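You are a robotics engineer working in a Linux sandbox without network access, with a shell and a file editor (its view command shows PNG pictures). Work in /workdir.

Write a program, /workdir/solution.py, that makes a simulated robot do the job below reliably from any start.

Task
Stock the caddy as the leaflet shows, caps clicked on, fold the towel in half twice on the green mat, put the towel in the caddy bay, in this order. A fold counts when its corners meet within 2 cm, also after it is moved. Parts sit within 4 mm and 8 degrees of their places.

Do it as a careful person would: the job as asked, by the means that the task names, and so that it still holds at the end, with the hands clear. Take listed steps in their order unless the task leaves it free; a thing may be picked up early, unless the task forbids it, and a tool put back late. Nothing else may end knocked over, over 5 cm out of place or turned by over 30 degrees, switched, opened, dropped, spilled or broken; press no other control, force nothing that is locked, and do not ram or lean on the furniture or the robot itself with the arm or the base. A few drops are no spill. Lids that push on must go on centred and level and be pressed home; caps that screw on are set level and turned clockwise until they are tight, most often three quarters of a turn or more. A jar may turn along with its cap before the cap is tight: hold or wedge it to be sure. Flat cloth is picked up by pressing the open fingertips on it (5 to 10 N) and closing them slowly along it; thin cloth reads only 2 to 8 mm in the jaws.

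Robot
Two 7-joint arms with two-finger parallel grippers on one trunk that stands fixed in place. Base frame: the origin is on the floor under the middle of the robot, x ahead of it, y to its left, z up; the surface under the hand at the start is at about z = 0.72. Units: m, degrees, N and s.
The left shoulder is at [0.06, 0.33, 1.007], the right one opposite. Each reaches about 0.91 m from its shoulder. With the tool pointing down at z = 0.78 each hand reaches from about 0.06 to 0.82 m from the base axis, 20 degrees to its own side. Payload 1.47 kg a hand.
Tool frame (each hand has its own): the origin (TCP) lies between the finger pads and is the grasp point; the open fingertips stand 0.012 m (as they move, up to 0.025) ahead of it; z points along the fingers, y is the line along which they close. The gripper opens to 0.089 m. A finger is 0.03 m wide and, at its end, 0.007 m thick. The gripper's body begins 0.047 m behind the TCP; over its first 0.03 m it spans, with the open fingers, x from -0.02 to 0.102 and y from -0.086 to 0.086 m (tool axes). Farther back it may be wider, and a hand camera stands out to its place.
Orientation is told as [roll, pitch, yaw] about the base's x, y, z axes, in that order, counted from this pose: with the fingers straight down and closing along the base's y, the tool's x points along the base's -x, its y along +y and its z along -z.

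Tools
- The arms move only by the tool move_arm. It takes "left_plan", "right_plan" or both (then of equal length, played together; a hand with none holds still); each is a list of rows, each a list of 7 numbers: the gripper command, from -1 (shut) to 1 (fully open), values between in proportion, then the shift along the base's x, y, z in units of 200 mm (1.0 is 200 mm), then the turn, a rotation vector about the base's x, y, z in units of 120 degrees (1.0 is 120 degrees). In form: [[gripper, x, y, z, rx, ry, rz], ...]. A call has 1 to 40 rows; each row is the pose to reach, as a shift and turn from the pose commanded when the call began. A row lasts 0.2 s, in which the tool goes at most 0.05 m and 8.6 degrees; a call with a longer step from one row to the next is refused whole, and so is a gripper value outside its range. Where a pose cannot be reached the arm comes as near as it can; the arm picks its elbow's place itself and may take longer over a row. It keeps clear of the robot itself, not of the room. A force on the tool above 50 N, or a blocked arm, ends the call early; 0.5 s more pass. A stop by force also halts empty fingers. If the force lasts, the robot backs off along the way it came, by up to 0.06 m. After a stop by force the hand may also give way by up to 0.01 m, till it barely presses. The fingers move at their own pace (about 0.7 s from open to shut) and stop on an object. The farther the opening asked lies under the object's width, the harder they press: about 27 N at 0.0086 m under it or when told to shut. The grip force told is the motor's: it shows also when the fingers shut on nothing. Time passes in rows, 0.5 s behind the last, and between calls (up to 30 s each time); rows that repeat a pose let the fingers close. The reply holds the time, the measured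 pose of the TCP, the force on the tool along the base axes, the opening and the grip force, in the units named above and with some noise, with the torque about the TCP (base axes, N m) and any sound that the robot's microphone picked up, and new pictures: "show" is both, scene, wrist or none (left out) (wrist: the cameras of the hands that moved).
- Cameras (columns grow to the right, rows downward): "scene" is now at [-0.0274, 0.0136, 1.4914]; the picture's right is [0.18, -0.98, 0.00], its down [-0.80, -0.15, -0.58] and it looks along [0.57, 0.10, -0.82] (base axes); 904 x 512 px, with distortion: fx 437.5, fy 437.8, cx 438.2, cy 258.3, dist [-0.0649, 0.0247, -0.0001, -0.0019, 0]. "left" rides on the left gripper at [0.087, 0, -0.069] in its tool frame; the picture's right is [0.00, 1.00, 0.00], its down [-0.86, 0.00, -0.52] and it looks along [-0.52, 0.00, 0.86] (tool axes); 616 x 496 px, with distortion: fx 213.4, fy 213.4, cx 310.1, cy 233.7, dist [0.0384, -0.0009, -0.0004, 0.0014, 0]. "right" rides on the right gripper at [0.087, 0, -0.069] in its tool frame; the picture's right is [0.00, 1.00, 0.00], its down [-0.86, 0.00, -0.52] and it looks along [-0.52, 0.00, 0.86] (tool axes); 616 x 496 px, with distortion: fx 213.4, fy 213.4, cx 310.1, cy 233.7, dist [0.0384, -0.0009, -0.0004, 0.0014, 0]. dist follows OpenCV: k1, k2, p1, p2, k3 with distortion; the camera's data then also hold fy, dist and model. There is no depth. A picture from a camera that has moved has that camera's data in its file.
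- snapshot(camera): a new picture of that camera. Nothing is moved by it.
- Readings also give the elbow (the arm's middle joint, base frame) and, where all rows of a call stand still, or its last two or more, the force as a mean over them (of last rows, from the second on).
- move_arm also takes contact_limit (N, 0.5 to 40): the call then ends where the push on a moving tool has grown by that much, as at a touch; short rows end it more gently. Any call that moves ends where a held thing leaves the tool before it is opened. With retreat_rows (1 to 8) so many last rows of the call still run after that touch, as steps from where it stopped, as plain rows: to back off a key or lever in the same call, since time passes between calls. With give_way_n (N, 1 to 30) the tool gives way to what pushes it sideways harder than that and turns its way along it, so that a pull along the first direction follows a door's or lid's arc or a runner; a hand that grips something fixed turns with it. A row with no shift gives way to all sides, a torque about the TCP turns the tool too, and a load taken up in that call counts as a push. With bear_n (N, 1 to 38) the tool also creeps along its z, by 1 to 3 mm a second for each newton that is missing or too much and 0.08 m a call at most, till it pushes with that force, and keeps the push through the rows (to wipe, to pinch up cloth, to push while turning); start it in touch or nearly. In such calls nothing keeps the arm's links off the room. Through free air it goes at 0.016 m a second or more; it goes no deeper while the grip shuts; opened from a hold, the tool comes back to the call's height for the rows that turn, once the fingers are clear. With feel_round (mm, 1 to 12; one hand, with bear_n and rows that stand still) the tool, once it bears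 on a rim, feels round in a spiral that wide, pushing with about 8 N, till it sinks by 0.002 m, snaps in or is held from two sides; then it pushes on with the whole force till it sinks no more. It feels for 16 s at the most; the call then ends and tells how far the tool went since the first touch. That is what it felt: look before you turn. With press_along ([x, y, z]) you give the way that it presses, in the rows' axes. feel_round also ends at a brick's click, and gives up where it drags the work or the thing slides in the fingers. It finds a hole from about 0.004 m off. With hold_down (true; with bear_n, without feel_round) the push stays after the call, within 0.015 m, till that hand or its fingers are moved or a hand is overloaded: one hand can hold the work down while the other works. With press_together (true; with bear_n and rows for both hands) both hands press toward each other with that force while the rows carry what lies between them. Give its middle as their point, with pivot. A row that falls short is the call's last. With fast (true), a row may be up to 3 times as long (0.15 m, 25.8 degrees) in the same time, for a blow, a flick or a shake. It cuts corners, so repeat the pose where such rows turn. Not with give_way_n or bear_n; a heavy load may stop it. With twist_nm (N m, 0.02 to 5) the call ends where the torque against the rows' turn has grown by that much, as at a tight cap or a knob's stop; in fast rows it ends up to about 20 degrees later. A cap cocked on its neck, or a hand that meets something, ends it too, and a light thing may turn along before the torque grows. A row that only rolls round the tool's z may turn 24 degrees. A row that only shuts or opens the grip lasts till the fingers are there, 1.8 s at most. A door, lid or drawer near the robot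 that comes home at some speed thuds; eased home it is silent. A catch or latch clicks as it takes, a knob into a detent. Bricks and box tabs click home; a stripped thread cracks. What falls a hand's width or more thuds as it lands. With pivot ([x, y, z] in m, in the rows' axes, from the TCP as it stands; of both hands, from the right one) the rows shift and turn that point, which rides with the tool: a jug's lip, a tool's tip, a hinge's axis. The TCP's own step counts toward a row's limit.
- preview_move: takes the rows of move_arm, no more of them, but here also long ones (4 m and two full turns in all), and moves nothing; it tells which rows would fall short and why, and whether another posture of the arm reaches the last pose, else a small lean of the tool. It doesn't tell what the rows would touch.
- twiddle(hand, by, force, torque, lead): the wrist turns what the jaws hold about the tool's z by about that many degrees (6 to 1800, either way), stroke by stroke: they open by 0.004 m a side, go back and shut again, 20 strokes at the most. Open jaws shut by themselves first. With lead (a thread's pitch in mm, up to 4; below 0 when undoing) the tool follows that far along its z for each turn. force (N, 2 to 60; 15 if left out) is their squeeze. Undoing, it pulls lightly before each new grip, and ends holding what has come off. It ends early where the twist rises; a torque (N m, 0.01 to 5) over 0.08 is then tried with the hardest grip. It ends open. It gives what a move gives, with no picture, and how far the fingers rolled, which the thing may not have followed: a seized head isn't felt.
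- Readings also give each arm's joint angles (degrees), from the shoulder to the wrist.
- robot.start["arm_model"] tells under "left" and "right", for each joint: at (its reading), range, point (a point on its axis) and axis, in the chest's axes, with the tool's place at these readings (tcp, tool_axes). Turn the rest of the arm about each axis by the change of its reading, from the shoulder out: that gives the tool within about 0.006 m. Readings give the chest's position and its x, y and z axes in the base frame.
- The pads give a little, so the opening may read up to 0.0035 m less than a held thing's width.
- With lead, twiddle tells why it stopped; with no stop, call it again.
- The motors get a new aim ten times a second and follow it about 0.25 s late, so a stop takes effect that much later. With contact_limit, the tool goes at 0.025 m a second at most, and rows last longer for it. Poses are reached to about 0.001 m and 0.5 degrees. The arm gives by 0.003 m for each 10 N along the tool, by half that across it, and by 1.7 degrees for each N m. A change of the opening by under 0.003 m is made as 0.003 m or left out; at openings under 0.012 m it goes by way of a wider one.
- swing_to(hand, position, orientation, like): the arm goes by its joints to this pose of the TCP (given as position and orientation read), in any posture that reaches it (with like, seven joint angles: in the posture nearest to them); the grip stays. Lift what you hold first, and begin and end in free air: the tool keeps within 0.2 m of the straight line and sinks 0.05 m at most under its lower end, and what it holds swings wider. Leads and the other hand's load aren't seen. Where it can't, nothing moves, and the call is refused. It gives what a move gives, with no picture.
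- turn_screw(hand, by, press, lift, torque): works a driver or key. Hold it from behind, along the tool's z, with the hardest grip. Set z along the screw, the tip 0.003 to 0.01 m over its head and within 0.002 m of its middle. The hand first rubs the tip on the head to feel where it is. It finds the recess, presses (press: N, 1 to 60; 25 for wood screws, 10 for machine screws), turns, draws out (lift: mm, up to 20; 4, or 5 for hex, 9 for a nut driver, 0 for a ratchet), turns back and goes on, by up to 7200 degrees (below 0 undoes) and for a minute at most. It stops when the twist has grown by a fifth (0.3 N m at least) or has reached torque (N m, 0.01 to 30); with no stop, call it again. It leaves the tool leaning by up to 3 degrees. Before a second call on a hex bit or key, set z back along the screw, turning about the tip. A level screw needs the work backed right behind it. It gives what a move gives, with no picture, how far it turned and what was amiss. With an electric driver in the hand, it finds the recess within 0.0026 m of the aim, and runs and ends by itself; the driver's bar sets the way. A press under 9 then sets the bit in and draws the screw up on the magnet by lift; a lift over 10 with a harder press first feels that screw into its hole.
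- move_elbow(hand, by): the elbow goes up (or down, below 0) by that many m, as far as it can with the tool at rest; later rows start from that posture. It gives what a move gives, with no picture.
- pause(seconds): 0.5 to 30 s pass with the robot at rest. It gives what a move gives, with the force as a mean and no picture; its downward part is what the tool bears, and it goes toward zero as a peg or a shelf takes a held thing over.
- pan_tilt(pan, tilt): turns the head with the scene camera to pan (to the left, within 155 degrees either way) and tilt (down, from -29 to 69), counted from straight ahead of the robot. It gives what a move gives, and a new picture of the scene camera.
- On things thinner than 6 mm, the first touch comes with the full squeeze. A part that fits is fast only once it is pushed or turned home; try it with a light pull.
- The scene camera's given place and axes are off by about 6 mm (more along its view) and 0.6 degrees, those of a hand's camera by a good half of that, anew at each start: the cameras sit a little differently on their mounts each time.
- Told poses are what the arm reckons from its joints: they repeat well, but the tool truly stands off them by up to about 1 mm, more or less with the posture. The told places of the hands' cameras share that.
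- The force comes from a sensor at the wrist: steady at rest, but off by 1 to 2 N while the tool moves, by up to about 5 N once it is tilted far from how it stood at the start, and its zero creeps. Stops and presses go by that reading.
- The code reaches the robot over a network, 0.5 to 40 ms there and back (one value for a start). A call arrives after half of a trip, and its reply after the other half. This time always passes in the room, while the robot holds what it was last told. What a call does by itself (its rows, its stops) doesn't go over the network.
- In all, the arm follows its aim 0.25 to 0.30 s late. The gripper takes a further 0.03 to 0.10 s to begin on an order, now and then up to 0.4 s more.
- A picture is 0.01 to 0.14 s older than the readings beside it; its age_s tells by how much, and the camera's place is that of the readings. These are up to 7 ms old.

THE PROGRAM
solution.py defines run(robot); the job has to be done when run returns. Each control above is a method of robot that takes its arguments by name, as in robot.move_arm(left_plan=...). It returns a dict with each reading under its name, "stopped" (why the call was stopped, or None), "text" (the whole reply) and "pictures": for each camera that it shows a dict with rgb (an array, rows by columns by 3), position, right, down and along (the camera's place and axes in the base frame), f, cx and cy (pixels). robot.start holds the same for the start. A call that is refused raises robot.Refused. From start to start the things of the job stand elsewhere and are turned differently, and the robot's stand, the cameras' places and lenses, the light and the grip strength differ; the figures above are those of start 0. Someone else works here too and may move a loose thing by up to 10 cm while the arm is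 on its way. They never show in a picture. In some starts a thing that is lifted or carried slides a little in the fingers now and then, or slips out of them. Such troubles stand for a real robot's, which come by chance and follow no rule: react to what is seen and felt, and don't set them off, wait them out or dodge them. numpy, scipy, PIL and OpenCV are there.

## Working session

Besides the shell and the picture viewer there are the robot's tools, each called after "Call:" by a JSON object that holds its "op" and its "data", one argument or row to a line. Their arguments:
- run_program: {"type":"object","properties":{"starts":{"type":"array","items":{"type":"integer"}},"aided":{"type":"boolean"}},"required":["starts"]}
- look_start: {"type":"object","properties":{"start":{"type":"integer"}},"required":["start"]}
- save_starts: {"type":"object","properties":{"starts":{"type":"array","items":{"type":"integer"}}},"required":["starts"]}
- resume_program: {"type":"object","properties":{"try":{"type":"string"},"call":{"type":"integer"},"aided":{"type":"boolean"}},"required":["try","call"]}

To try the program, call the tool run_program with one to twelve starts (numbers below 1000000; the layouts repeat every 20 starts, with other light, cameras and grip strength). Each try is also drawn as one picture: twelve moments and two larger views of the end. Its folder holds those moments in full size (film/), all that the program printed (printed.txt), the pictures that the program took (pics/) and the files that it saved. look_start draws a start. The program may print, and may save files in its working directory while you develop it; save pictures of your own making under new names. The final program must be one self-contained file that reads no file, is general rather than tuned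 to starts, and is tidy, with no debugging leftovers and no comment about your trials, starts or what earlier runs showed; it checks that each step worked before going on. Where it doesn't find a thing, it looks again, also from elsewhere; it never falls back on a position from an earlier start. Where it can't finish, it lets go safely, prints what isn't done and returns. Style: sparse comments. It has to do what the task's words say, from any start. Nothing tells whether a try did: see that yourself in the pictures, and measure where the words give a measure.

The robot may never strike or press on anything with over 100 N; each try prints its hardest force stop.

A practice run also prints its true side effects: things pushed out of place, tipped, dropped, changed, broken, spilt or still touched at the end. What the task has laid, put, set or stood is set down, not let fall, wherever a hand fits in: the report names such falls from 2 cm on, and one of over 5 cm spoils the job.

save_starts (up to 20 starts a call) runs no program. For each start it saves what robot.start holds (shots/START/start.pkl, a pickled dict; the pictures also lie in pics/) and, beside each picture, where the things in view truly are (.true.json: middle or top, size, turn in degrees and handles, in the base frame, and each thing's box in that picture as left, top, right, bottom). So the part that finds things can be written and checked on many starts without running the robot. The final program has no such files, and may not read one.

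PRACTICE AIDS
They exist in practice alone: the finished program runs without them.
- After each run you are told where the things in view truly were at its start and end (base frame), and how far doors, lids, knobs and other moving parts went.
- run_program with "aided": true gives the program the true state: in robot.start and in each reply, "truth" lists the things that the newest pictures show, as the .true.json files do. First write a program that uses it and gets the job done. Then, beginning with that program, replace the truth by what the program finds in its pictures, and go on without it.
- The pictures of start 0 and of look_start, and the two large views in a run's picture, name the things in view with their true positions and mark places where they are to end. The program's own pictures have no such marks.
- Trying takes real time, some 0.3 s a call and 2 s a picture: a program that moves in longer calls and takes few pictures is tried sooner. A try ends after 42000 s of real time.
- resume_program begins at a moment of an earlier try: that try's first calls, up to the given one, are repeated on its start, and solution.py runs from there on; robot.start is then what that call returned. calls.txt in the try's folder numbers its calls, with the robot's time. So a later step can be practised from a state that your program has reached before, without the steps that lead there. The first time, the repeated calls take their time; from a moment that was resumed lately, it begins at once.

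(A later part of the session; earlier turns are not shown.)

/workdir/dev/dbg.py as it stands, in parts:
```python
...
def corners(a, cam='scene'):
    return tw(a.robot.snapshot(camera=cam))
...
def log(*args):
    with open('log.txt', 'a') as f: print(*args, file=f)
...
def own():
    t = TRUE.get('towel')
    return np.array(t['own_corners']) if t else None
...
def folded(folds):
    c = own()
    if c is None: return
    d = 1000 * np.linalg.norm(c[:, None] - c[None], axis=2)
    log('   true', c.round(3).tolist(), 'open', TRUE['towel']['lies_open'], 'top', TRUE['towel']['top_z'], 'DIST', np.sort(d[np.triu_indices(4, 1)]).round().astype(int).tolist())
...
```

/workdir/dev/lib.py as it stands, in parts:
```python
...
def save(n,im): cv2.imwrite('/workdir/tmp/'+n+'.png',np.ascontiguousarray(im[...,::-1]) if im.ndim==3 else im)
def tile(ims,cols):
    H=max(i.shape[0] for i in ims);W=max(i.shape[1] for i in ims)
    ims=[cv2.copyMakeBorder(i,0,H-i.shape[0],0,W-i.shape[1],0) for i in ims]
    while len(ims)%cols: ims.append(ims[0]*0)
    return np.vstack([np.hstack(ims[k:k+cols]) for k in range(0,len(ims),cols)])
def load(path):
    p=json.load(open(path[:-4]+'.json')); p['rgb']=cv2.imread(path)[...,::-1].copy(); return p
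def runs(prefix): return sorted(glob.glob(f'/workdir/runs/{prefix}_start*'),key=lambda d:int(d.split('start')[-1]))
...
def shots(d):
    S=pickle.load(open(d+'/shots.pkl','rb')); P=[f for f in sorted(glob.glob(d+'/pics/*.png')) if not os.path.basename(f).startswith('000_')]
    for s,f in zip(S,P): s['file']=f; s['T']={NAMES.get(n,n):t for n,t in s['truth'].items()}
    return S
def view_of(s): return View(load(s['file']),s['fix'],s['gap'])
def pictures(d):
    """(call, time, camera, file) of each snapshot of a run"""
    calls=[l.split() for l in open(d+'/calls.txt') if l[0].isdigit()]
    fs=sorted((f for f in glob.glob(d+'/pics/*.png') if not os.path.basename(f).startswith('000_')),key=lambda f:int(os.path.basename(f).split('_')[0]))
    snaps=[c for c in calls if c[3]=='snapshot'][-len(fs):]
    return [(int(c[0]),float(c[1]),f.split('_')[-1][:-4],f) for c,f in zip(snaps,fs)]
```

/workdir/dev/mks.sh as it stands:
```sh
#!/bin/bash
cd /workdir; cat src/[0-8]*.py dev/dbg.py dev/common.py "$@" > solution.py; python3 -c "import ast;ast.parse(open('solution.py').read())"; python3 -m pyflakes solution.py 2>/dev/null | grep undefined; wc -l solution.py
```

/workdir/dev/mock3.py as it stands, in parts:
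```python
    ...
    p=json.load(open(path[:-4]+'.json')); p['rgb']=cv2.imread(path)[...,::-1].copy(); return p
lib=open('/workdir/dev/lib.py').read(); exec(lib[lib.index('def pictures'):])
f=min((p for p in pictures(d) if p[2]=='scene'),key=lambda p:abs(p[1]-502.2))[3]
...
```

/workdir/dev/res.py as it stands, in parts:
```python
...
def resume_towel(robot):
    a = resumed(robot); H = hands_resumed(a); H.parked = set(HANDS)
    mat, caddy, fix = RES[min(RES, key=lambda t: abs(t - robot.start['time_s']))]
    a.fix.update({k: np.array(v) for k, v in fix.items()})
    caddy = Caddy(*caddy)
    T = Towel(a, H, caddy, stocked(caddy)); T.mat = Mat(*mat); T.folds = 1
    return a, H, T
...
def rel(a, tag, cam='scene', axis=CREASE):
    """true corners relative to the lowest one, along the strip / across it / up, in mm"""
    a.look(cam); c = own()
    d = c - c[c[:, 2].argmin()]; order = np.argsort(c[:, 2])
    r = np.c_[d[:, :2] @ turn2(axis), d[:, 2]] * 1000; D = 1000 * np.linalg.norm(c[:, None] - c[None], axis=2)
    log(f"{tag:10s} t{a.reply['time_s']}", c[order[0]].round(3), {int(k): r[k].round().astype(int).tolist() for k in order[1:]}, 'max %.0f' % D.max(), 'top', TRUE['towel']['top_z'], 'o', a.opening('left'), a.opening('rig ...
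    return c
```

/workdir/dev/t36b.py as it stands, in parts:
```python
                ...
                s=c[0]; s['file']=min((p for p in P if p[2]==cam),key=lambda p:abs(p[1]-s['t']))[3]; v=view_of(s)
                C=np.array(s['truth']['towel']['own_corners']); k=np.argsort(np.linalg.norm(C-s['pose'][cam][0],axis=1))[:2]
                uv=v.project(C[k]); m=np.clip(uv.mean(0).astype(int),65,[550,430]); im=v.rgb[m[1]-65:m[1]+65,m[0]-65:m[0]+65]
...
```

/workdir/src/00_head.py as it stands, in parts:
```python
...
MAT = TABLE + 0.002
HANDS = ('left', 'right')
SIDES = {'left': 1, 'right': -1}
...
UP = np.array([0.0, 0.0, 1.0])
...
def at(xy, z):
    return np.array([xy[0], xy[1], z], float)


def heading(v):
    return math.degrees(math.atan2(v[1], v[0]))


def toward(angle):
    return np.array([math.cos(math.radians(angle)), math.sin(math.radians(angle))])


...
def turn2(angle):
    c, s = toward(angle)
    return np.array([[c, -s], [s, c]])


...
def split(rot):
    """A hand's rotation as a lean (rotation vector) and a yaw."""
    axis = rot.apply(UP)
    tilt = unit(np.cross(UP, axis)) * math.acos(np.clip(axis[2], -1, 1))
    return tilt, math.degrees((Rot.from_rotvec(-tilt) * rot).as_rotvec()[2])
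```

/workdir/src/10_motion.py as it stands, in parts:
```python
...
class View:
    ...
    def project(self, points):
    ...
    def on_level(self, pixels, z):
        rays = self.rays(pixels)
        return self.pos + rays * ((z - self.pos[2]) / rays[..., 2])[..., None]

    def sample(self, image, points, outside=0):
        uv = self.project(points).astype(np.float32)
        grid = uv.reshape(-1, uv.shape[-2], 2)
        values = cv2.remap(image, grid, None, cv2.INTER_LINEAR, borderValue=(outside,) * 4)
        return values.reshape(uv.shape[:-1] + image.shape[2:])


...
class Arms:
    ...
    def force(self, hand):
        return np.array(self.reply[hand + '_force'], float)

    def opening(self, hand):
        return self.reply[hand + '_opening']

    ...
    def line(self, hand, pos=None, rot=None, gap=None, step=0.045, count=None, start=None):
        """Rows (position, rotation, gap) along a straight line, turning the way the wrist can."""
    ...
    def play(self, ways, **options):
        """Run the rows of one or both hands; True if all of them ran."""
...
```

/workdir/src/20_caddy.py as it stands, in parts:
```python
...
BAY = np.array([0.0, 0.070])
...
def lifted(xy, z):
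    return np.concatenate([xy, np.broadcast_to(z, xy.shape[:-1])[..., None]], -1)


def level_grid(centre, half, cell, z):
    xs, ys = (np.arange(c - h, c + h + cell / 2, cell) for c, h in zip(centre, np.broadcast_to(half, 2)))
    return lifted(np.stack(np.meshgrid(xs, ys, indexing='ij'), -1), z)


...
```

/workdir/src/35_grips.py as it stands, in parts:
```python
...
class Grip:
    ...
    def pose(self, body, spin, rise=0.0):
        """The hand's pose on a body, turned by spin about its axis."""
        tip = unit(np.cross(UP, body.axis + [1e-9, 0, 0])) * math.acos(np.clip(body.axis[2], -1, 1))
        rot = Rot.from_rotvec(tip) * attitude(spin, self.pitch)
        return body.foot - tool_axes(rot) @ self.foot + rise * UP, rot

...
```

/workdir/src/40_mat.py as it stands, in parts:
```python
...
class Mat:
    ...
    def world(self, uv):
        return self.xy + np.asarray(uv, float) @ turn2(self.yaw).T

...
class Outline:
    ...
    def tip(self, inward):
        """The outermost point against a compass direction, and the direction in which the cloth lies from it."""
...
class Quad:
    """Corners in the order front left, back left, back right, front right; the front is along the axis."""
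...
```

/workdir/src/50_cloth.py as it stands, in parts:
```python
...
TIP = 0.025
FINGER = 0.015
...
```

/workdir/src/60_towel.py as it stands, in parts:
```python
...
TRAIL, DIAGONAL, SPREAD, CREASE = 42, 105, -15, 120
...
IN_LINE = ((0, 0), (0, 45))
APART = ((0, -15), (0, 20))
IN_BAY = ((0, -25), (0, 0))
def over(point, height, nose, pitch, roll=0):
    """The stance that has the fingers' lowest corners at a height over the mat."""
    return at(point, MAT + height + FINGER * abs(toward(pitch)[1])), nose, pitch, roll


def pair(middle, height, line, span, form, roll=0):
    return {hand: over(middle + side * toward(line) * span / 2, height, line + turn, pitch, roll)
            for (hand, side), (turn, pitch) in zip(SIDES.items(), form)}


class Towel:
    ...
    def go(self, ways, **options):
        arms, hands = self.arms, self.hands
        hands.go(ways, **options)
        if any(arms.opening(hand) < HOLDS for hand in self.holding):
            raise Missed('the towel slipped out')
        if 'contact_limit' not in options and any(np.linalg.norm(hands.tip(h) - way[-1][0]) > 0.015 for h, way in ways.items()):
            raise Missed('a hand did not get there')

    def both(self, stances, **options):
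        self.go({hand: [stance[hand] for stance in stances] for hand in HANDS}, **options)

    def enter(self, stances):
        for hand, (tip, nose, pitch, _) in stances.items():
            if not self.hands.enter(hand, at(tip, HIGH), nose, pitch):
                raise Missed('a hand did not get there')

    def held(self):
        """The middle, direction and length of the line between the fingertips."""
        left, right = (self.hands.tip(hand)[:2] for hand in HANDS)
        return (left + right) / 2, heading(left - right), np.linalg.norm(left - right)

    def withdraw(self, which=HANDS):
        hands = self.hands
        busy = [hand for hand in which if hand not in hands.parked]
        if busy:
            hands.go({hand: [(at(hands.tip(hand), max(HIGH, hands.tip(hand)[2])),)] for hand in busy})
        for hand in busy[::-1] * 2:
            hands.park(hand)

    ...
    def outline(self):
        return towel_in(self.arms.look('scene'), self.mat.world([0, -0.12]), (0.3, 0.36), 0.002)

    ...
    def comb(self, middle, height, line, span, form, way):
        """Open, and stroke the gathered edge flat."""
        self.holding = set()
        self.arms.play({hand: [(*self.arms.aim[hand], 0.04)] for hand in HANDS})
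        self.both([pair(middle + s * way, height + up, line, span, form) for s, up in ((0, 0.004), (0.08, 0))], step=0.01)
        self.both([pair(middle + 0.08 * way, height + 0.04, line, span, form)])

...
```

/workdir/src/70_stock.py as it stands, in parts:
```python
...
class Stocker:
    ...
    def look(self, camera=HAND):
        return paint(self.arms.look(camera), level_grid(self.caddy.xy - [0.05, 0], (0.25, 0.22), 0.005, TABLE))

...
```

Call:
{"op": "resume_program", "data": {
  "try": "035_start202",
  "call": 274,
  "aided": true
}}

```text
start 202: the program ran to its end; ended at 597 s after 66 calls; force stops 0; side effects: none; picture: runs/037_start202/film.png
truly, at the start (base frame, m): cleaning caddy middle [0.645, -0.17, 0.738], turned -88.0 degrees; air duster can middle [0.42, 0.004, 0.8], turned -12.0 degrees; wipes pot middle [0.436, -0.22, 0.761], turned 5.0 degrees; blue spray bottle middle [0.393, -0.152, 0.772], turned -2.0 degrees; green spray bottle middle [0.479, -0.127, 0.772], turned -2.0 degrees; swab tube middle [0.351, -0.301, 0.759], turned 92.0 degrees; keyboard brush middle [0.384, -0.356, 0.76], turned -135.0 degrees; label remover bottle middle [0.39, -0.065, 0.757], turned 38.0 degrees; blue spray cap middle [0.34, -0.101, 0.733], turned 177.0 degrees; green spray cap middle [0.37, -0.242, 0.733], turned -146.0 degrees; red spray cap middle [0.327, -0.353, 0.733], turned -12.0 degrees; teal pot lid middle [0.472, -0.326, 0.728], turned -70.0 degrees; towel middle [0.505, 0.295, 0.74], its own corners [[0.535, 0.346, 0.723], [0.598, 0.261, 0.76], [0.581, 0.204, 0.723], [0.371, 0.29, 0.723]], 30% lying open; green mat top [0.56, 0.25, 0.722], turned -90.0 degrees; caddy bay top [0.643, -0.1, 0.725], turned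 -88.0 degrees
truly, at the end (base frame, m): cleaning caddy middle [0.645, -0.17, 0.738], turned -88.0 degrees; air duster can middle [0.72, -0.236, 0.805], turned -12.0 degrees; wipes pot middle [0.72, -0.306, 0.766], turned 4.0 degrees; blue spray bottle middle [0.647, -0.239, 0.777], turned -1.0 degrees; green spray bottle middle [0.65, -0.309, 0.777], turned -3.0 degrees; swab tube middle [0.576, -0.229, 0.764], turned 107.0 degrees; keyboard brush middle [0.578, -0.276, 0.765], turned -135.0 degrees; label remover bottle middle [0.579, -0.321, 0.762], turned 38.0 degrees; blue spray cap middle [0.647, -0.239, 0.821], turned 178.0 degrees; green spray cap middle [0.65, -0.309, 0.821], turned -149.0 degrees; red spray cap middle [0.72, -0.236, 0.878], turned 63.0 degrees; teal pot lid middle [0.72, -0.306, 0.804], turned -70.0 degrees; towel middle [0.456, 0.334, 0.729], its own corners [[0.494, 0.417, 0.736], [0.487, 0.425, 0.723], [0.495, 0.425, 0.725], [0.468, 0.455, 0.739]], 28% lying open; green mat top [0.56, 0.25, 0.722], turned -90.0 degrees; caddy bay top [0.643, -0.1, 0.725], turned -88.0 degrees
```

```bash
cd /workdir && ls -t runs | head -2 && cat runs/$(ls -t runs | head -1)/log.txt | cut -c1-230
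```

```text
037_start202
036_start231
   true [[0.653, 0.178, 0.723], [0.487, 0.425, 0.723], [0.49, 0.425, 0.725], [0.653, 0.177, 0.725]] open 0.51 top 0.74 DIST [2, 4, 296, 297, 298, 298]
quad [[0.36, 0.34], [0.503, 0.079], [0.652, 0.176], [0.491, 0.425]] K [[0.653, 0.1775], [0.4885, 0.425]]
  probe mat z -0.3 F [-2.2  0.1  4.9] f0 -0.2 tilt 0.2 t 511.9
  probe 2 plies z 1.5 F [-1.3  0.4  3.6] f0 -0.1 tilt 0.2 t 518.1
  probe 2 plies, 10x10 z 1.5 F [-1.   0.2  4.2] f0 0.0 tilt 0.5 t 523.3
probed     t526.5 [0.653 0.178 0.723] {1: [297, 20, 0], 2: [295, 18, 2], 3: [-1, 1, 2]} max 298 top 0.739 o 0.06 0.0224
   pinch 543.9 {'left': 0.0067, 'right': 0.0019}
hem        t543.9 [0.487 0.425 0.723] {2: [-5, -6, 2], 0: [-263, -17, 16], 3: [-263, -18, 21]} max 265 top 0.76 o 0.0067 0.0019
placed     t549.1 [0.487 0.425 0.723] {2: [-5, -6, 2], 0: [-54, -1, 6], 3: [-53, -3, 10]} max 54 top 0.756 o 0.0067 0.0019
released   t551.5 [0.487 0.425 0.723] {2: [-5, -6, 2], 0: [-56, 0, 12], 3: [-55, -3, 13]} max 57 top 0.76 o 0.0397 0.04
  pinned [(np.float64(5.2), array([-1.8, -0.6,  6.1])), (np.float64(10.7), array([-1.5, -4.4,  7.7]))]
  stroked [(np.float64(-0.7), array([ 0. , -0.3,  4.6]), 0.0755), (np.float64(7.7), array([-0.8, -3.4,  6.3]), 0.0744)]
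stroked    t559.1 [0.487 0.425 0.723] {2: [-5, -6, 2], 0: [-9, -2, 8], 3: [35, 1, 16]} max 45 top 0.759 o 0.0755 0.0744
   !! 560.2 ['stopped in row 3 (right hand): the held thing left the tool; the commanded pose is now the measured one'] [[-1, 14, -3, 132, -6, 37, 34], [51, 43, 17, 97, -100, 26, 118]]
lifted     t560.2 [0.487 0.425 0.723] {2: [-5, -6, 2], 3: [35, 1, 16], 0: [-12, -1, 17]} max 48 top 0.758 o 0.0749 0.0733
patted     t566.1 [0.487 0.425 0.723] {2: [-5, -6, 2], 0: [-11, -3, 15], 3: [35, 1, 16]} max 47 top 0.756 o 0.0 0.0
  probe 4 plies z 3.1 F [-1.5  0.3  3.4] f0 -0.2 tilt 0.1 t 577.8
  probe 4 plies, 10x10 z 2.4 F [-2.   0.1  4.4] f0 -0.5 tilt 0.2 t 583.0
  probe 4 plies, 10x10, 10 N z 2.3 F [-4.5  1.4 12.6] f0 0.0 tilt 0.4 t 588.2
end        t597.1 [0.487 0.425 0.723] {2: [-4, -7, 2], 0: [-10, -2, 13], 3: [35, 1, 16]} max 46 top 0.756 o 0.06 0.0
```

```bash
cd /workdir && ls runs/037_start202/pics | grep png | tr '\n' ' ' && cd dev && python3 - <<'E'
exec(open('/workdir/dev/lib.py').read())
d='/workdir/runs/037_start202'
S=pickle.load(open(d+'/shots.pkl','rb')); P=pictures(d)
print(len(S),len(P))
ims=[]
for s,p in zip(S,P[-len(S):]):
    s['file']=p[3]; v=view_of(s); C=np.array(s['truth']['towel']['own_corners'])
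    if s['camera']=='scene' or s['t']<540: continue
    uv=v.project(C); m=np.clip(v.project(np.array([.49,.41,.73])).astype(int),[130,100],[486,396])
    im=cv2.resize(v.rgb[m[1]-100:m[1]+100,m[0]-130:m[0]+130],None,fx=1.5,fy=1.5,interpolation=cv2.INTER_CUBIC)
    for q,c in zip(uv,[(255,0,0),(0,0,255),(255,0,255),(0,0,0)]): cv2.circle(im,tuple(((q-m+[130,100])*1.5).astype(int).tolist()),2,c,-1)
    cv2.putText(im,f"{s['camera']} {s['t']}",(2,12),0,.45,(255,255,255),1); ims.append(im)
save('a',tile(ims,4))
E
```

```text
319_scene.png 322_left.png 336_left.png 345_left.png 347_right.png 350_right.png 351_left.png 352_scene.png 357_left.png 359_right.png 360_left.png 364_right.png 368_left.png 383_left.png 386_scene.png 15 15
```

View /workdir/tmp/a.png

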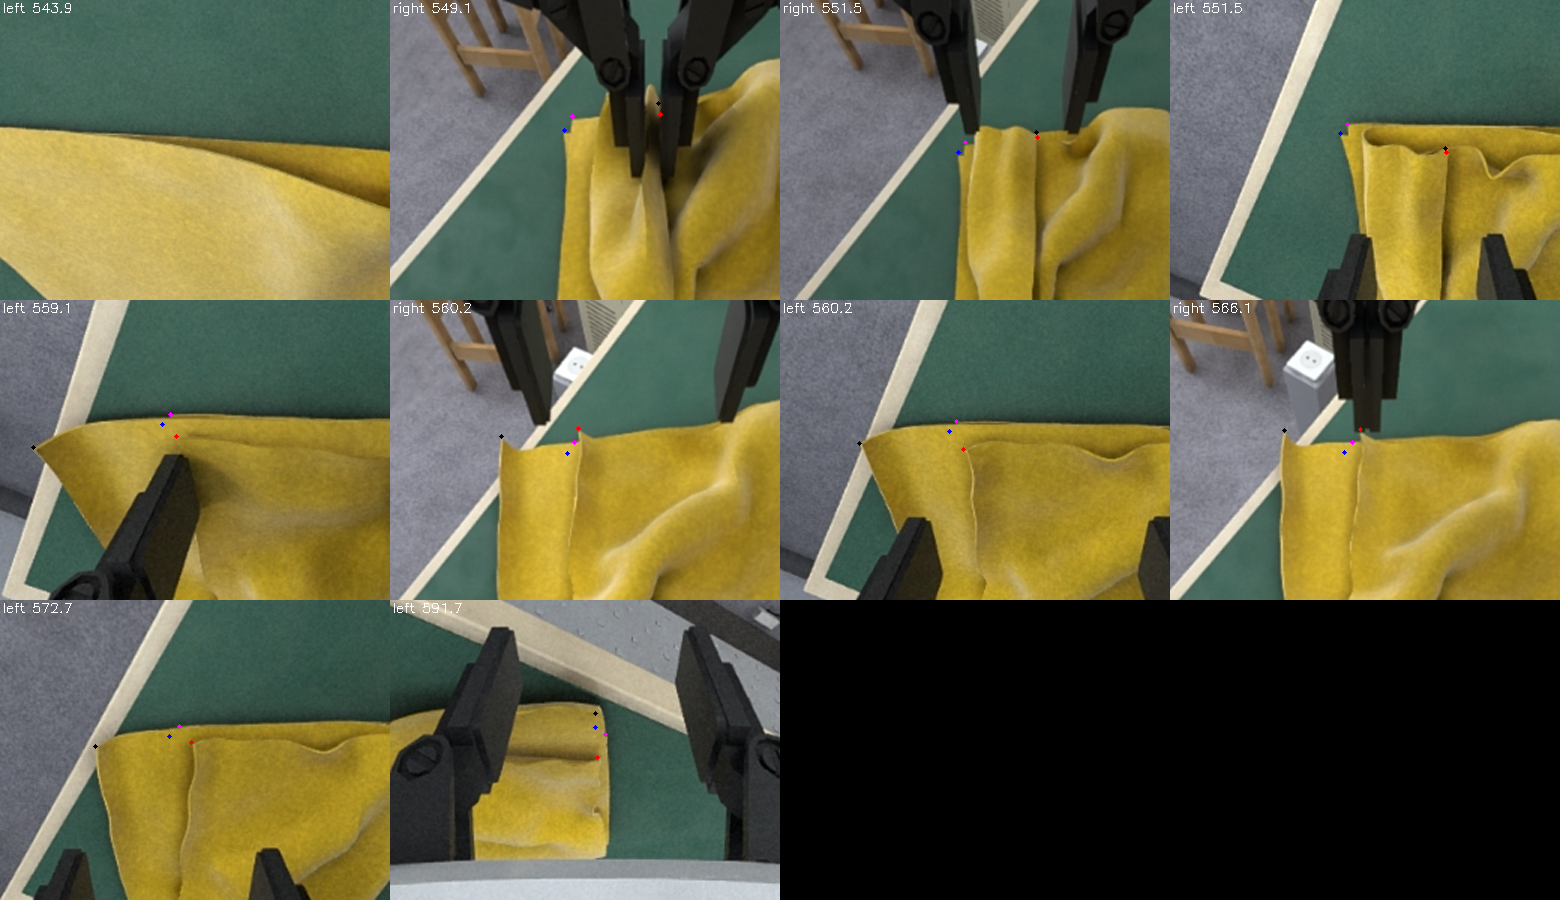

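```bash
cd /workdir/dev && python3 - <<'E'
exec(open('/workdir/dev/lib.py').read())
d='/workdir/runs/037_start202'
S=pickle.load(open(d+'/shots.pkl','rb')); P=pictures(d)
ims=[]
for s,p in zip(S,P[-len(S):]):
    s['file']=p[3]; v=view_of(s); n=os.path.basename(p[3])[:3]
    if n in('351','368','350','386'):
        g=lifted(np.array([.487,.425])+level_grid((-.07,-.07),.11,.0004,0)[...,:2]@turn2(33.6).T,MAT+.012)[::-1,::-1]
        im=v.sample(v.rgb,g).copy()
        for k in range(0,550,25): cv2.line(im,(k,0),(k,6 if k%125 else 14),(255,255,255),1)
        ims.append(im)
save('a',tile(ims,2))
E
cd ..; for d in runs/035_start*; do grep -H -E "^(placed|combed)" $d/log.txt | head -2 | sed 's/runs.035_start//; s/.log.txt//' | cut -c1-150; done
```

```text
200:placed mean [0.521 0.496 0.739] rel [[-15, 26, -15], [17, -25, 21], [13, -21, 11], [-16, 20, -16]] max xy 59 3d 69 open 0.24 top 0.771 o 0.0068 0.
200:combed mean [0.506 0.524 0.732] rel [[1, -1, -8], [-1, 10, 4], [2, -3, 12], [0, -7, -9]] max xy 17 3d 21 open 0.27 top 0.744 o 0.0396 0.0404
201:placed mean [0.569 0.443 0.744] rel [[13, -20, 20], [0, 28, -16], [-17, 21, -14], [4, -28, 12]] max xy 56 3d 63 open 0.28 top 0.769 o 0.0047 0.004
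201:combed mean [0.555 0.469 0.728] rel [[4, 4, -4], [14, 3, -3], [-4, -4, 0], [-14, -3, 7]] max xy 29 3d 30 open 0.28 top 0.742 o 0.04 0.04
202:placed mean [0.508 0.404 0.738] rel [[19, -22, 12], [-21, 21, -15], [-18, 21, -13], [20, -21, 17]] max xy 59 3d 67 open 0.26 top 0.771 o 0.0067 0.
202:combed mean [0.49  0.436 0.729] rel [[4, 10, 6], [-3, -11, -6], [0, -11, -5], [0, 12, 4]] max xy 23 3d 25 open 0.29 top 0.742 o 0.0397 0.0403
204:placed mean [0.564 0.409 0.738] rel [[18, -117, 3], [-19, 62, -4], [7, 49, -15], [-6, 5, 18]] max xy 183 3d 183 open 0.27 top 0.786 o 0.0028 0.003
204:combed mean [0.56  0.453 0.73 ] rel [[24, -13, -7], [-15, 19, 4], [11, 6, -7], [-20, -11, 12]] max xy 50 3d 52 open 0.26 top 0.754 o 0.0395 0.04
208:placed mean [0.506 0.391 0.742] rel [[15, -22, 12], [-16, 27, -19], [-5, 24, -19], [8, -27, 25]] max xy 59 3d 74 open 0.25 top 0.773 o 0.0027 0.00
208:combed mean [0.496 0.411 0.728] rel [[10, -13, 5], [-6, 7, -6], [5, 4, -5], [-7, 1, 4]] max xy 26 3d 28 open 0.25 top 0.748 o 0.0394 0.0401
210:placed mean [0.604 0.442 0.739] rel [[-12, 29, -15], [17, -27, 19], [6, -25, 14], [-12, 24, -16]] max xy 63 3d 72 open 0.26 top 0.77 o 0.0065 0.00
210:combed mean [0.587 0.466 0.731] rel [[5, 5, -7], [-5, 5, 9], [-4, -8, 8], [6, 0, -8]] max xy 16 3d 22 open 0.27 top 0.743 o 0.0405 0.0399
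211:placed mean [0.509 0.345 0.743] rel [[17, -20, 18], [-10, 31, -12], [-10, 18, -17], [2, -29, 11]] max xy 61 3d 65 open 0.28 top 0.766 o 0.004 0.00
211:combed mean [0.498 0.36  0.734] rel [[13, -8, -1], [2, 16, -3], [2, 3, -8], [-16, -12, 11]] max xy 33 3d 36 open 0.28 top 0.75 o 0.04 0.0396
214:placed mean [0.556 0.292 0.739] rel [[3, -29, 11], [-8, 26, -15], [-9, 27, -12], [13, -22, 17]] max xy 57 3d 62 open 0.24 top 0.769 o 0.0064 0.002
214:combed mean [0.54  0.321 0.73 ] rel [[-10, 2, 8], [8, -4, -7], [8, -2, -5], [-6, 4, 5]] max xy 19 3d 24 open 0.26 top 0.746 o 0.0403 0.0395
217:placed mean [0.524 0.236 0.744] rel [[22, -24, 2], [-31, 31, -18], [13, 21, -21], [-5, -26, 38]] max xy 76 3d 84 open 0.28 top 0.782 o 0.0104 0.00
217:combed mean [0.517 0.256 0.728] rel [[22, -20, -1], [-24, 12, -3], [20, 2, -6], [-18, 7, 8]] max xy 55 3d 56 open 0.28 top 0.745 o 0.0405 0.0405
```

View /workdir/tmp/a.png

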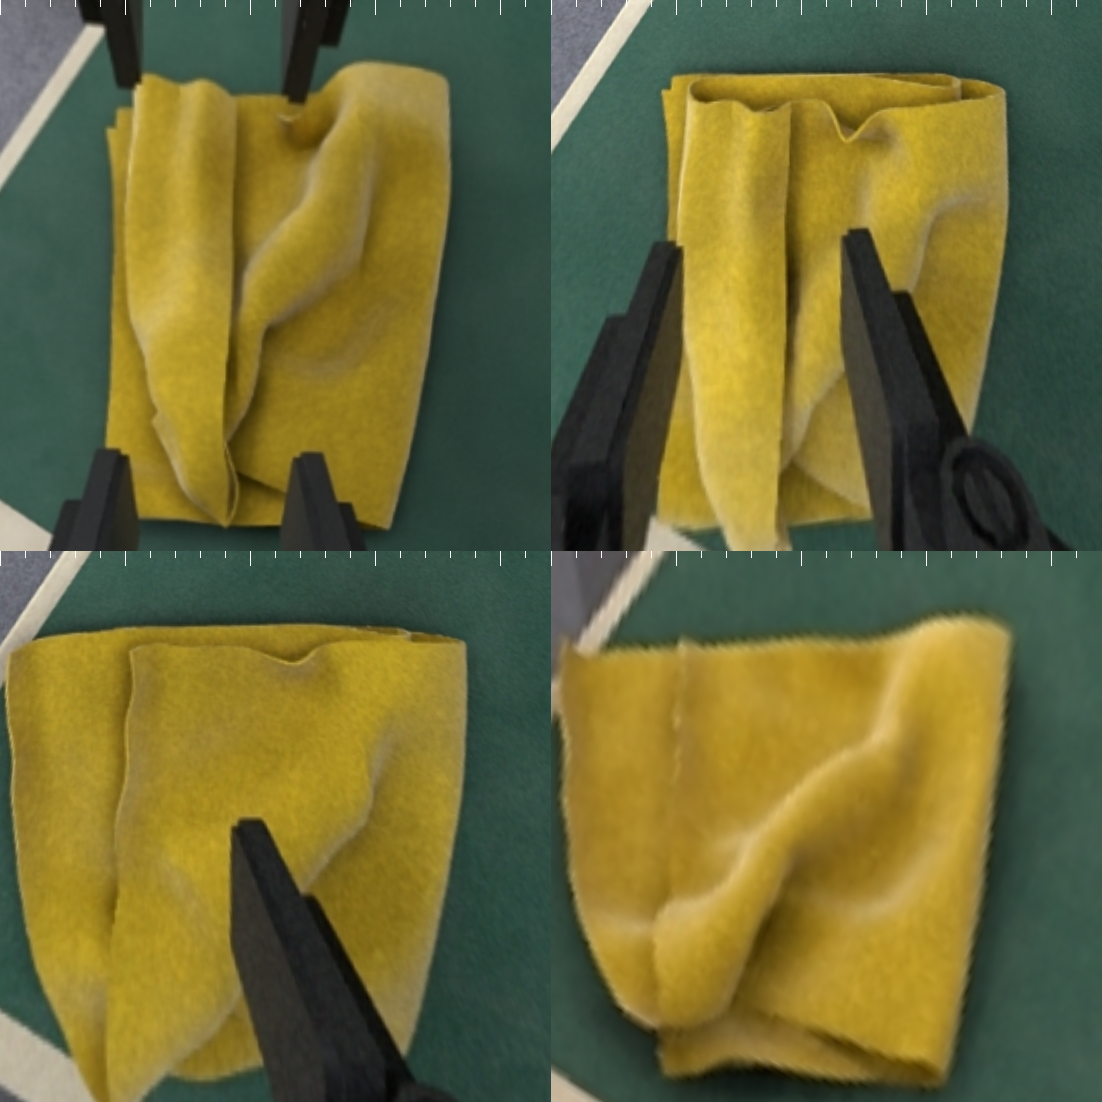

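```bash
cd /workdir
cat > dev/t37.py <<'E'
exec(open('/workdir/dev/lib.py').read())
# t37.py RUN [indices] : top-down close-ups of a resume experiment
d=runs(sys.argv[1])[0]
S=pickle.load(open(d+'/shots.pkl','rb')); P=pictures(d)[-len(S):]
pick=[int(a) for a in sys.argv[2].split(',')] if len(sys.argv)>2 else range(1,len(S))
ims=[]
for k in pick:
    s,p=S[k],P[k]; s['file']=p[3]; v=view_of(s); t=s['truth'].get('towel')
    if not t: continue
    C=np.array(t['own_corners']); c=np.array(t['centre'][:2]); ax=float(sys.argv[3]) if len(sys.argv)>3 else 33; z=MAT+.008; cell=.0008; half=.14
    g=lifted(c+level_grid((0,0),half,cell,0)[...,:2]@turn2(ax).T,z)[::-1,::-1]
    im=v.sample(v.rgb,g).copy()
    for q,col in zip(C,[(255,0,0),(0,0,255),(255,0,255),(0,0,0)]):
        u=(v.on_level(v.project(q),z)[:2]-c)@turn2(ax); cv2.circle(im,(int((half-u[1])/cell),int((half-u[0])/cell)),2,col,-1)
    cv2.putText(im,f"{k} {s['camera']} {s['t']}",(2,12),0,.45,(255,255,255),1); ims.append(im)
save('a',tile(ims,min(4,len(ims))))
E
cat > dev/f2.py <<'E'

def reach_of(gap):
    return 0.0255 - 0.05 + math.sqrt(0.05 ** 2 - ((gap - 0.02) / 2) ** 2)
PRESS = {'press_along': [0, 0, -1]}
def probe(T, point, nose, tag, force=4, hand='left'):
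    a = T.arms
    T.go({hand: [over(point, 0.03, nose, 0)]}, gap=0)
    T.go({hand: [over(point, 0.009, nose, 0)]}, step=0.012)
    a.play({hand: [(*a.aim[hand], 0)] * 10}, bear_n=force, **PRESS)
    pos, rot = a.pose(hand)
    log('  probe', tag, 'z %.1f' % (1000 * ((pos - rot.apply(UP) * TIP)[2] - MAT)), 'F', a.force(hand)[2])
    T.hands.go({hand: [over(point, 0.03, nose, 0)]})
def true_quad(T):
    quad = T.outline().quad(CREASE, 0.004); c = own(); folded(1)
    K = [c[np.argsort(np.linalg.norm(c[:, :2] - quad.corners[k], axis=1))[:2], :2].mean(0) for k in (2, 3)]
    quad.corners[2], quad.corners[3] = K
    return Quad(quad.corners, quad.outline)
def loads(a, tag, line):
    log('   ', tag, [(h[0], 'z %.1f' % (1000 * (a.pose(h)[0] - a.pose(h)[1].apply(UP) * reach_of(a.opening(h)))[2] - 1000 * MAT), 'F', float(a.force(h)[2]),
                      'M %.2f' % (np.array(a.reply[h + '_moment'])[:2] @ toward(line)), a.opening(h)) for h in HANDS])
def pin_hem(T, quad, depth, insets, steps, force=8, form=IN_LINE, outside=0.012):
    """steps: how much higher the inner finger stands than the outer one, per hand"""
    a, H = T.arms, T.hands
    edge = quad.back[::-1]; line = heading(edge[0] - edge[1]); way = toward(line + 90); gap = depth + outside
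    feet = {h: end - side * toward(line) * (inset + FINGER * toward(pitch)[0]) + depth * way
            for (h, side), end, inset, (_, pitch) in zip(SIDES.items(), edge, insets, form)}
    def stance(h, g, height):
        turn, pitch = form[HANDS.index(h)]; step = steps[HANDS.index(h)]
        return over(feet[h] - g / 2 * way, height, line + turn, pitch, math.degrees(math.atan2(step, g + 0.007)))
    T.enter({h: (stance(h, gap, 0)[0] + at(SIDES[h] * 0.05 * toward(line), 0), *stance(h, gap, 0)[1:]) for h in HANDS})
    T.go({h: [stance(h, gap, 0.04)] for h in HANDS}, gap=gap)
    T.go({h: [stance(h, gap, 0.001)] for h in HANDS}, step=0.02)
    a.play({h: [(*a.aim[h], gap)] * 7 for h in HANDS}, bear_n=force, **PRESS)
    loads(a, 'borne', line)
    rows = {}
    for h in HANDS:
        base = H.pose(h, *stance(h, gap, 0)); gaps = np.linspace(gap, 0.015, 12)
        rows[h] = []
        for g, late in zip([*gaps[1:], gaps[-1]], gaps):
            pos, rot = H.pose(h, *stance(h, g, 0))
            rows[h].append((a.aim[h][0] + pos - base[0], rot * base[1].inv() * a.aim[h][1], late))
    a.play(rows, bear_n=force, **PRESS)
    loads(a, 'closed', line)
    a.play({h: [(a.aim[h][0] + 0.005 * UP, a.aim[h][1], rest) for rest in (0.015, 0.015, 0)] for h in HANDS})
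    H.go({h: [(H.tip(h) + 0.02 * UP,)] for h in HANDS}, step=0.015)
    T.holding = set(HANDS)
def lay_over(T, quad, short, height=0.85, last=0.015):
    edge, goal = quad.back[::-1], quad.front[::-1]
    middle, line, span = T.held()
    turned = heading(goal[0] - goal[1]); way = toward(turned + 90)
    end = goal[0] + (middle - edge[0]) @ toward(line) * toward(turned) - short * way
    radius = np.linalg.norm(end - middle) / 2
    T.both([pair(middle + (end - middle) * (1 - toward(angle)[0]) / 2, 0.015 + height * radius * toward(angle)[1],
                 line + (turned - line) * angle / 180, span, IN_LINE) for angle in range(30, 180, 20)] + [pair(end, last, turned, span, IN_LINE)], step=0.02)
    return end, turned, span, way
def jog(T, middle, line, span, way, into, roll=0, height=0.001):
    T.both([pair(middle + 0.06 * way, 0.05, line, span, IN_LINE, roll)], gap=0)
    T.both([pair(middle + 0.06 * way, height, line, span, IN_LINE, roll)], step=0.02)
    T.both([pair(middle + (0.007 - into) * way, height, line, span, IN_LINE, roll)], step=0.006)
    rel(T.arms, 'jogging', 'left', line + 90)
    T.both([pair(middle + s * way, h, line, span, IN_LINE, roll) for s, h in ((0.025, height + 0.002), (0.03, 0.06))], step=0.02)
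E
cat > dev/e38.py <<'E'

@guarded
def run(robot):
    a, H, T = resume_towel(robot)
    quad = true_quad(T); ax = heading(quad.corners[3] - quad.corners[2])
    pin_hem(T, quad, 0.056, (0.03, 0.012), (0.0018, 0.004))
    rel(a, 'hem', 'right', ax)
    end, line, span, way = lay_over(T, quad, 0.056)
    rel(a, 'placed', 'right', ax)
    T.comb(end, 0.015, line, span, IN_LINE, way)
    rel(a, 'combed', 'right', ax)
    jog(T, end + 0.056 * way + 0.013 * toward(line), line, span + 0.026, way, 0.002)
    rel(a, 'jogged', 'right', ax); a.look('left')
E
dev/mks.sh dev/res.py dev/f2.py dev/e38.py; python3 dev/mock3.py 600
```

```text
2004 solution.py
3 0.178 0.723] {1: [298, 2, 0], 2: [296, -1, 2], 3: [-1, 1, 2]} max 298 top 0.74 o 0.003 0.003
placed     t521.4 [0.653 0.178 0.723] {1: [298, 2, 0], 2: [296, -1, 2], 3: [-1, 1, 2]} max 298 top 0.74 o 0.003 0.003
combed     t525.3000000000001 [0.653 0.178 0.723] {1: [298, 2, 0], 2: [296, -1, 2], 3: [-1, 1, 2]} max 298 top 0.74 o 0.04 0.04
jogging    t529.8000000000001 [0.653 0.178 0.723] {1: [298, 3, 0], 2: [296, 0, 2], 3: [-1, 1, 2]} max 298 top 0.74 o 0.003 0.003
jogged     t531.3000000000001 [0.653 0.178 0.723] {1: [298, 2, 0], 2: [296, -1, 2], 3: [-1, 1, 2]} max 298 top 0.74 o 0.003 0.003

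time 29.200000000000045
```

Call:
{"op": "resume_program", "data": {
  "try": "035_start202",
  "call": 274,
  "aided": true
}}

```text
start 202: the program ran to its end; ended at 542 s after 23 calls; force stops 0; side effects: none; picture: runs/038_start202/film.png
truly, at the start (base frame, m): cleaning caddy middle [0.645, -0.17, 0.738], turned -88.0 degrees; air duster can middle [0.42, 0.004, 0.8], turned -12.0 degrees; wipes pot middle [0.436, -0.22, 0.761], turned 5.0 degrees; blue spray bottle middle [0.393, -0.152, 0.772], turned -2.0 degrees; green spray bottle middle [0.479, -0.127, 0.772], turned -2.0 degrees; swab tube middle [0.351, -0.301, 0.759], turned 92.0 degrees; keyboard brush middle [0.384, -0.356, 0.76], turned -135.0 degrees; label remover bottle middle [0.39, -0.065, 0.757], turned 38.0 degrees; blue spray cap middle [0.34, -0.101, 0.733], turned 177.0 degrees; green spray cap middle [0.37, -0.242, 0.733], turned -146.0 degrees; red spray cap middle [0.327, -0.353, 0.733], turned -12.0 degrees; teal pot lid middle [0.472, -0.326, 0.728], turned -70.0 degrees; towel middle [0.505, 0.295, 0.74], its own corners [[0.535, 0.346, 0.723], [0.598, 0.261, 0.76], [0.581, 0.204, 0.723], [0.371, 0.29, 0.723]], 30% lying open; green mat top [0.56, 0.25, 0.722], turned -90.0 degrees; caddy bay top [0.643, -0.1, 0.725], turned -88.0 degrees
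truly, at the end (base frame, m): cleaning caddy middle [0.645, -0.17, 0.738], turned -88.0 degrees; air duster can middle [0.72, -0.236, 0.805], turned -12.0 degrees; wipes pot middle [0.72, -0.306, 0.766], turned 4.0 degrees; blue spray bottle middle [0.647, -0.239, 0.777], turned -1.0 degrees; green spray bottle middle [0.65, -0.309, 0.777], turned -3.0 degrees; blue spray cap middle [0.647, -0.239, 0.821], turned 178.0 degrees; green spray cap middle [0.65, -0.309, 0.821], turned -149.0 degrees; red spray cap middle [0.72, -0.236, 0.878], turned 63.0 degrees; teal pot lid middle [0.72, -0.306, 0.804], turned -70.0 degrees; towel middle [0.456, 0.321, 0.727], its own corners [[0.489, 0.42, 0.739], [0.488, 0.424, 0.723], [0.495, 0.419, 0.725], [0.482, 0.429, 0.739]], 26% lying open; green mat top [0.56, 0.25, 0.722], turned -90.0 degrees
```

```bash
cd /workdir && cat > dev/last.sh <<'E'
#!/bin/bash
cd /workdir; d=$(ls runs | tail -1); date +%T; echo $d; cut -c1-200 runs/$d/log.txt | tr -d "'"; cd dev; python3 t37.py ${d%%_*} "$@"
E
chmod +x dev/last.sh; dev/last.sh
```

```text
17:57:26
038_start202
   true [[0.653, 0.178, 0.723], [0.487, 0.425, 0.723], [0.49, 0.425, 0.725], [0.653, 0.177, 0.725]] open 0.51 top 0.74 DIST [2, 4, 296, 297, 298, 298]
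    borne [(l, z 0.9, F, 7.0, M 0.11, 0.0691), (r, z 10.9, F, 7.7, M -0.37, 0.0688)]
    closed [(l, z 1.4, F, 6.3, M -0.16, 0.0157), (r, z 11.7, F, 6.8, M -0.15, 0.0147)]
hem        t524.8 [0.488 0.424 0.723] {2: [-7, -4, 2], 0: [-260, 5, 19], 3: [-258, 5, 26]} max 261 top 0.767 o 0.004 0.0077
placed     t529.0 [0.488 0.424 0.723] {2: [-8, -3, 2], 0: [-68, 6, 14], 3: [-66, 5, 22]} max 70 top 0.761 o 0.004 0.008
combed     t534.3 [0.488 0.424 0.723] {2: [-8, -3, 2], 0: [-4, 1, 15], 3: [8, 2, 16]} max 22 top 0.751 o 0.04 0.04
jogging    t540.2 [0.488 0.423 0.723] {2: [-7, -4, 2], 0: [-10, 2, 20], 3: [-9, 4, 22]} max 24 top 0.752 o 0.0 0.0
jogged     t541.9 [0.488 0.424 0.723] {2: [-8, -3, 2], 0: [-4, 1, 16], 3: [7, 2, 16]} max 22 top 0.75 o 0.0 0.0
```

View /workdir/tmp/a.png

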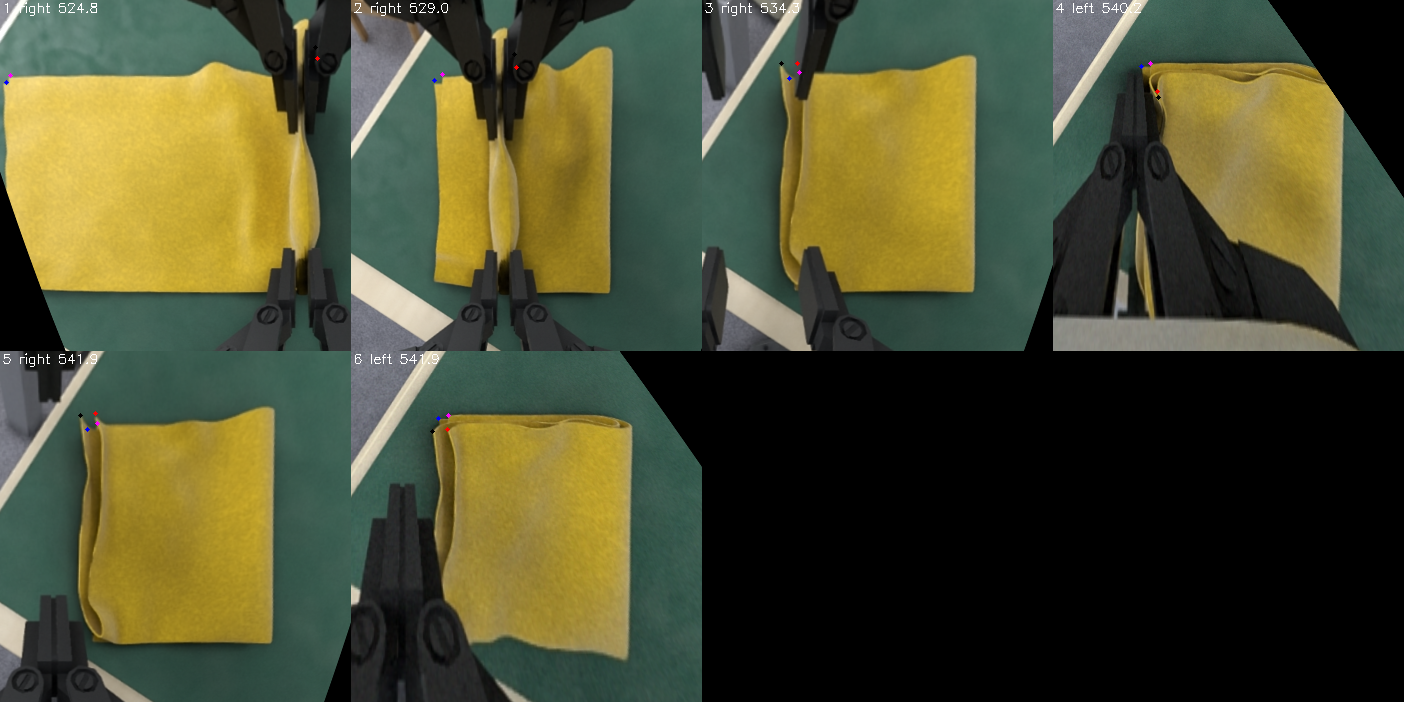

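```bash
cd /workdir
python3 - <<'E'
s=open('/workdir/dev/f2.py').read()
s=s.replace("""    a.play({h: [(a.aim[h][0] + 0.005 * UP, a.aim[h][1], rest) for rest in (0.015, 0.015, 0)] for h in HANDS})
    H.go({h: [(H.tip(h) + 0.02 * UP,)] for h in HANDS}, step=0.015)
""","""    a.play({h: [(a.aim[h][0] + at(0.003 * way, 0.005), a.aim[h][1], rest) for rest in (0.015, 0.015, 0)] for h in HANDS})
    H.go({h: [(H.tip(h) + at(0.015 * way, 0.02),)] for h in HANDS}, step=0.015)
""")
s+='''
def uncurl(T, edge, line, span, way, gap=0.05, close=0.02, back=0.01):
    a = T.arms
    middle = edge - (back + gap / 2) * way
    T.both([pair(middle, 0.05, line, span, IN_LINE)], gap=gap)
    T.both([pair(middle, 0.002, line, span, IN_LINE)], step=0.02)
    a.play({h: [(*a.aim[h], gap)] * 5 for h in HANDS}, bear_n=6, **PRESS)
    loads(a, 'borne', line)
    for gaps in (np.linspace(gap, gap - close, 6), np.linspace(gap - close, gap, 6)):
        a.play({h: [(a.aim[h][0] + at((g - gaps[0]) / 2 * way, 0), a.aim[h][1], late) for g, late in zip([*gaps[1:], gaps[-1]], gaps)] for h in HANDS}, bear_n=6, **PRESS)
        rel(a, 'pinched', 'right', line + 90)
    T.hands.go({h: [(T.hands.tip(h) + 0.05 * UP,)] for h in HANDS}, step=0.02)
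def to_bay(T):
    a = T.arms
    middle, line, span = T.held()
    bay = T.caddy.world(BAY); across = (T.caddy.yaw + 90) % 180; way = toward(across - 90)
    T.both([pair(middle + s * toward(line + 90), height, line, span, APART) for s, height in ((0.03, 0.1), (0.05, 0.2))]
           + [pair(bay - 0.085 * way + s * toward(across), height, across, span, IN_BAY) for s, height in ((0.1, 0.2), (0, 0.17))], step=0.03)
    rel(a, 'hang', 'scene', across + 90)
    T.both([pair(bay + s * way, height, across, span, IN_BAY) for s, height in
            ((-0.1, 0.135), (-0.075, 0.112), (-0.03, 0.07), (0.005, 0.03), (0.025, 0.02))], step=0.015)
    rel(a, 'laid', 'right', across + 90)
    T.holding = set()
    a.play({hand: [(*a.aim[hand], 0.03)] for hand in HANDS})
    T.both([pair(bay + s * way, height, across, span, IN_BAY) for s, height in ((0.028, 0.035), (0.025, 0.07))], step=0.015)
    rel(a, 'released', 'right', across + 90)
    T.both([pair(bay, 0.26, across, span + 0.04, IN_BAY)])
'''
open('/workdir/dev/f2.py','w').write(s)
E
cat > dev/e38.py <<'E'

@guarded
def run(robot):
    a, H, T = resume_towel(robot)
    quad = true_quad(T); ax = heading(quad.corners[3] - quad.corners[2])
    pin_hem(T, quad, 0.056, (0.03, 0.012), (0.0018, 0.004))
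    rel(a, 'hem', 'right', ax)
    end, line, span, way = lay_over(T, quad, 0.056)
    rel(a, 'placed', 'right', ax)
    T.comb(end, 0.015, line, span, IN_LINE, way)
    rel(a, 'combed', 'right', ax)
    uncurl(T, end + 0.056 * way + 0.013 * toward(line), line, span + 0.026, way)
    rel(a, 'uncurled', 'right', ax)
    T.withdraw()
    quad = T.outline().quad(CREASE, 0.008); log(quad.corners.round(3).tolist())
    pin_hem(T, quad, 0.056, (0.012, 0.012), (0.004, 0.004), form=APART)
    rel(a, 'hem', 'right', ax)
    to_bay(T)
E
dev/mks.sh dev/res.py dev/f2.py dev/e38.py; python3 dev/mock3.py 300
```

```text
2036 solution.py
]} max 298 top 0.74 o 0.003 0.003
laid       t565.0000000000002 [0.653 0.178 0.723] {1: [158, -252, 0], 2: [155, -252, 2], 3: [0, 1, 2]} max 298 top 0.74 o 0.003 0.003
released   t567.2000000000003 [0.653 0.178 0.723] {1: [158, -252, 0], 2: [155, -252, 2], 3: [0, 1, 2]} max 298 top 0.74 o 0.03 0.03

time 66.60000000000025
```

Call:
{"op": "resume_program", "data": {
  "try": "035_start202",
  "call": 274,
  "aided": true
}}

```text
start 202: the program ran to its end; ended at 591 s after 46 calls; force stops 0; side effects: none; picture: runs/039_start202/film.png
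truly, at the start (base frame, m): cleaning caddy middle [0.645, -0.17, 0.738], turned -88.0 degrees; air duster can middle [0.42, 0.004, 0.8], turned -12.0 degrees; wipes pot middle [0.436, -0.22, 0.761], turned 5.0 degrees; blue spray bottle middle [0.393, -0.152, 0.772], turned -2.0 degrees; green spray bottle middle [0.479, -0.127, 0.772], turned -2.0 degrees; swab tube middle [0.351, -0.301, 0.759], turned 92.0 degrees; keyboard brush middle [0.384, -0.356, 0.76], turned -135.0 degrees; label remover bottle middle [0.39, -0.065, 0.757], turned 38.0 degrees; blue spray cap middle [0.34, -0.101, 0.733], turned 177.0 degrees; green spray cap middle [0.37, -0.242, 0.733], turned -146.0 degrees; red spray cap middle [0.327, -0.353, 0.733], turned -12.0 degrees; teal pot lid middle [0.472, -0.326, 0.728], turned -70.0 degrees; towel middle [0.505, 0.295, 0.74], its own corners [[0.535, 0.346, 0.723], [0.598, 0.261, 0.76], [0.581, 0.204, 0.723], [0.371, 0.29, 0.723]], 30% lying open; green mat top [0.56, 0.25, 0.722], turned -90.0 degrees; caddy bay top [0.643, -0.1, 0.725], turned -88.0 degrees
truly, at the end (base frame, m): cleaning caddy middle [0.645, -0.17, 0.738], turned -88.0 degrees; air duster can middle [0.72, -0.236, 0.805], turned -12.0 degrees; wipes pot middle [0.72, -0.306, 0.766], turned 4.0 degrees; blue spray bottle middle [0.647, -0.239, 0.777], turned -1.0 degrees; green spray bottle middle [0.65, -0.309, 0.777], turned -3.0 degrees; swab tube middle [0.576, -0.229, 0.764], turned 107.0 degrees; keyboard brush middle [0.578, -0.276, 0.765], turned -135.0 degrees; label remover bottle middle [0.579, -0.321, 0.762], turned 38.0 degrees; blue spray cap middle [0.647, -0.239, 0.821], turned 178.0 degrees; green spray cap middle [0.65, -0.309, 0.821],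 turned -149.0 degrees; red spray cap middle [0.72, -0.236, 0.878], turned 63.0 degrees; teal pot lid middle [0.72, -0.306, 0.804], turned -70.0 degrees; towel middle [0.633, -0.114, 0.732], its own corners [[0.582, -0.024, 0.729], [0.545, -0.065, 0.726], [0.568, -0.037, 0.726], [0.536, -0.05, 0.736]], 26% lying open; green mat top [0.56, 0.25, 0.722], turned -90.0 degrees; caddy bay top [0.643, -0.1, 0.725], turned -88.0 degrees; leaflet middle [0.968, -0.036, 0.853], turned -87.0 degrees
```

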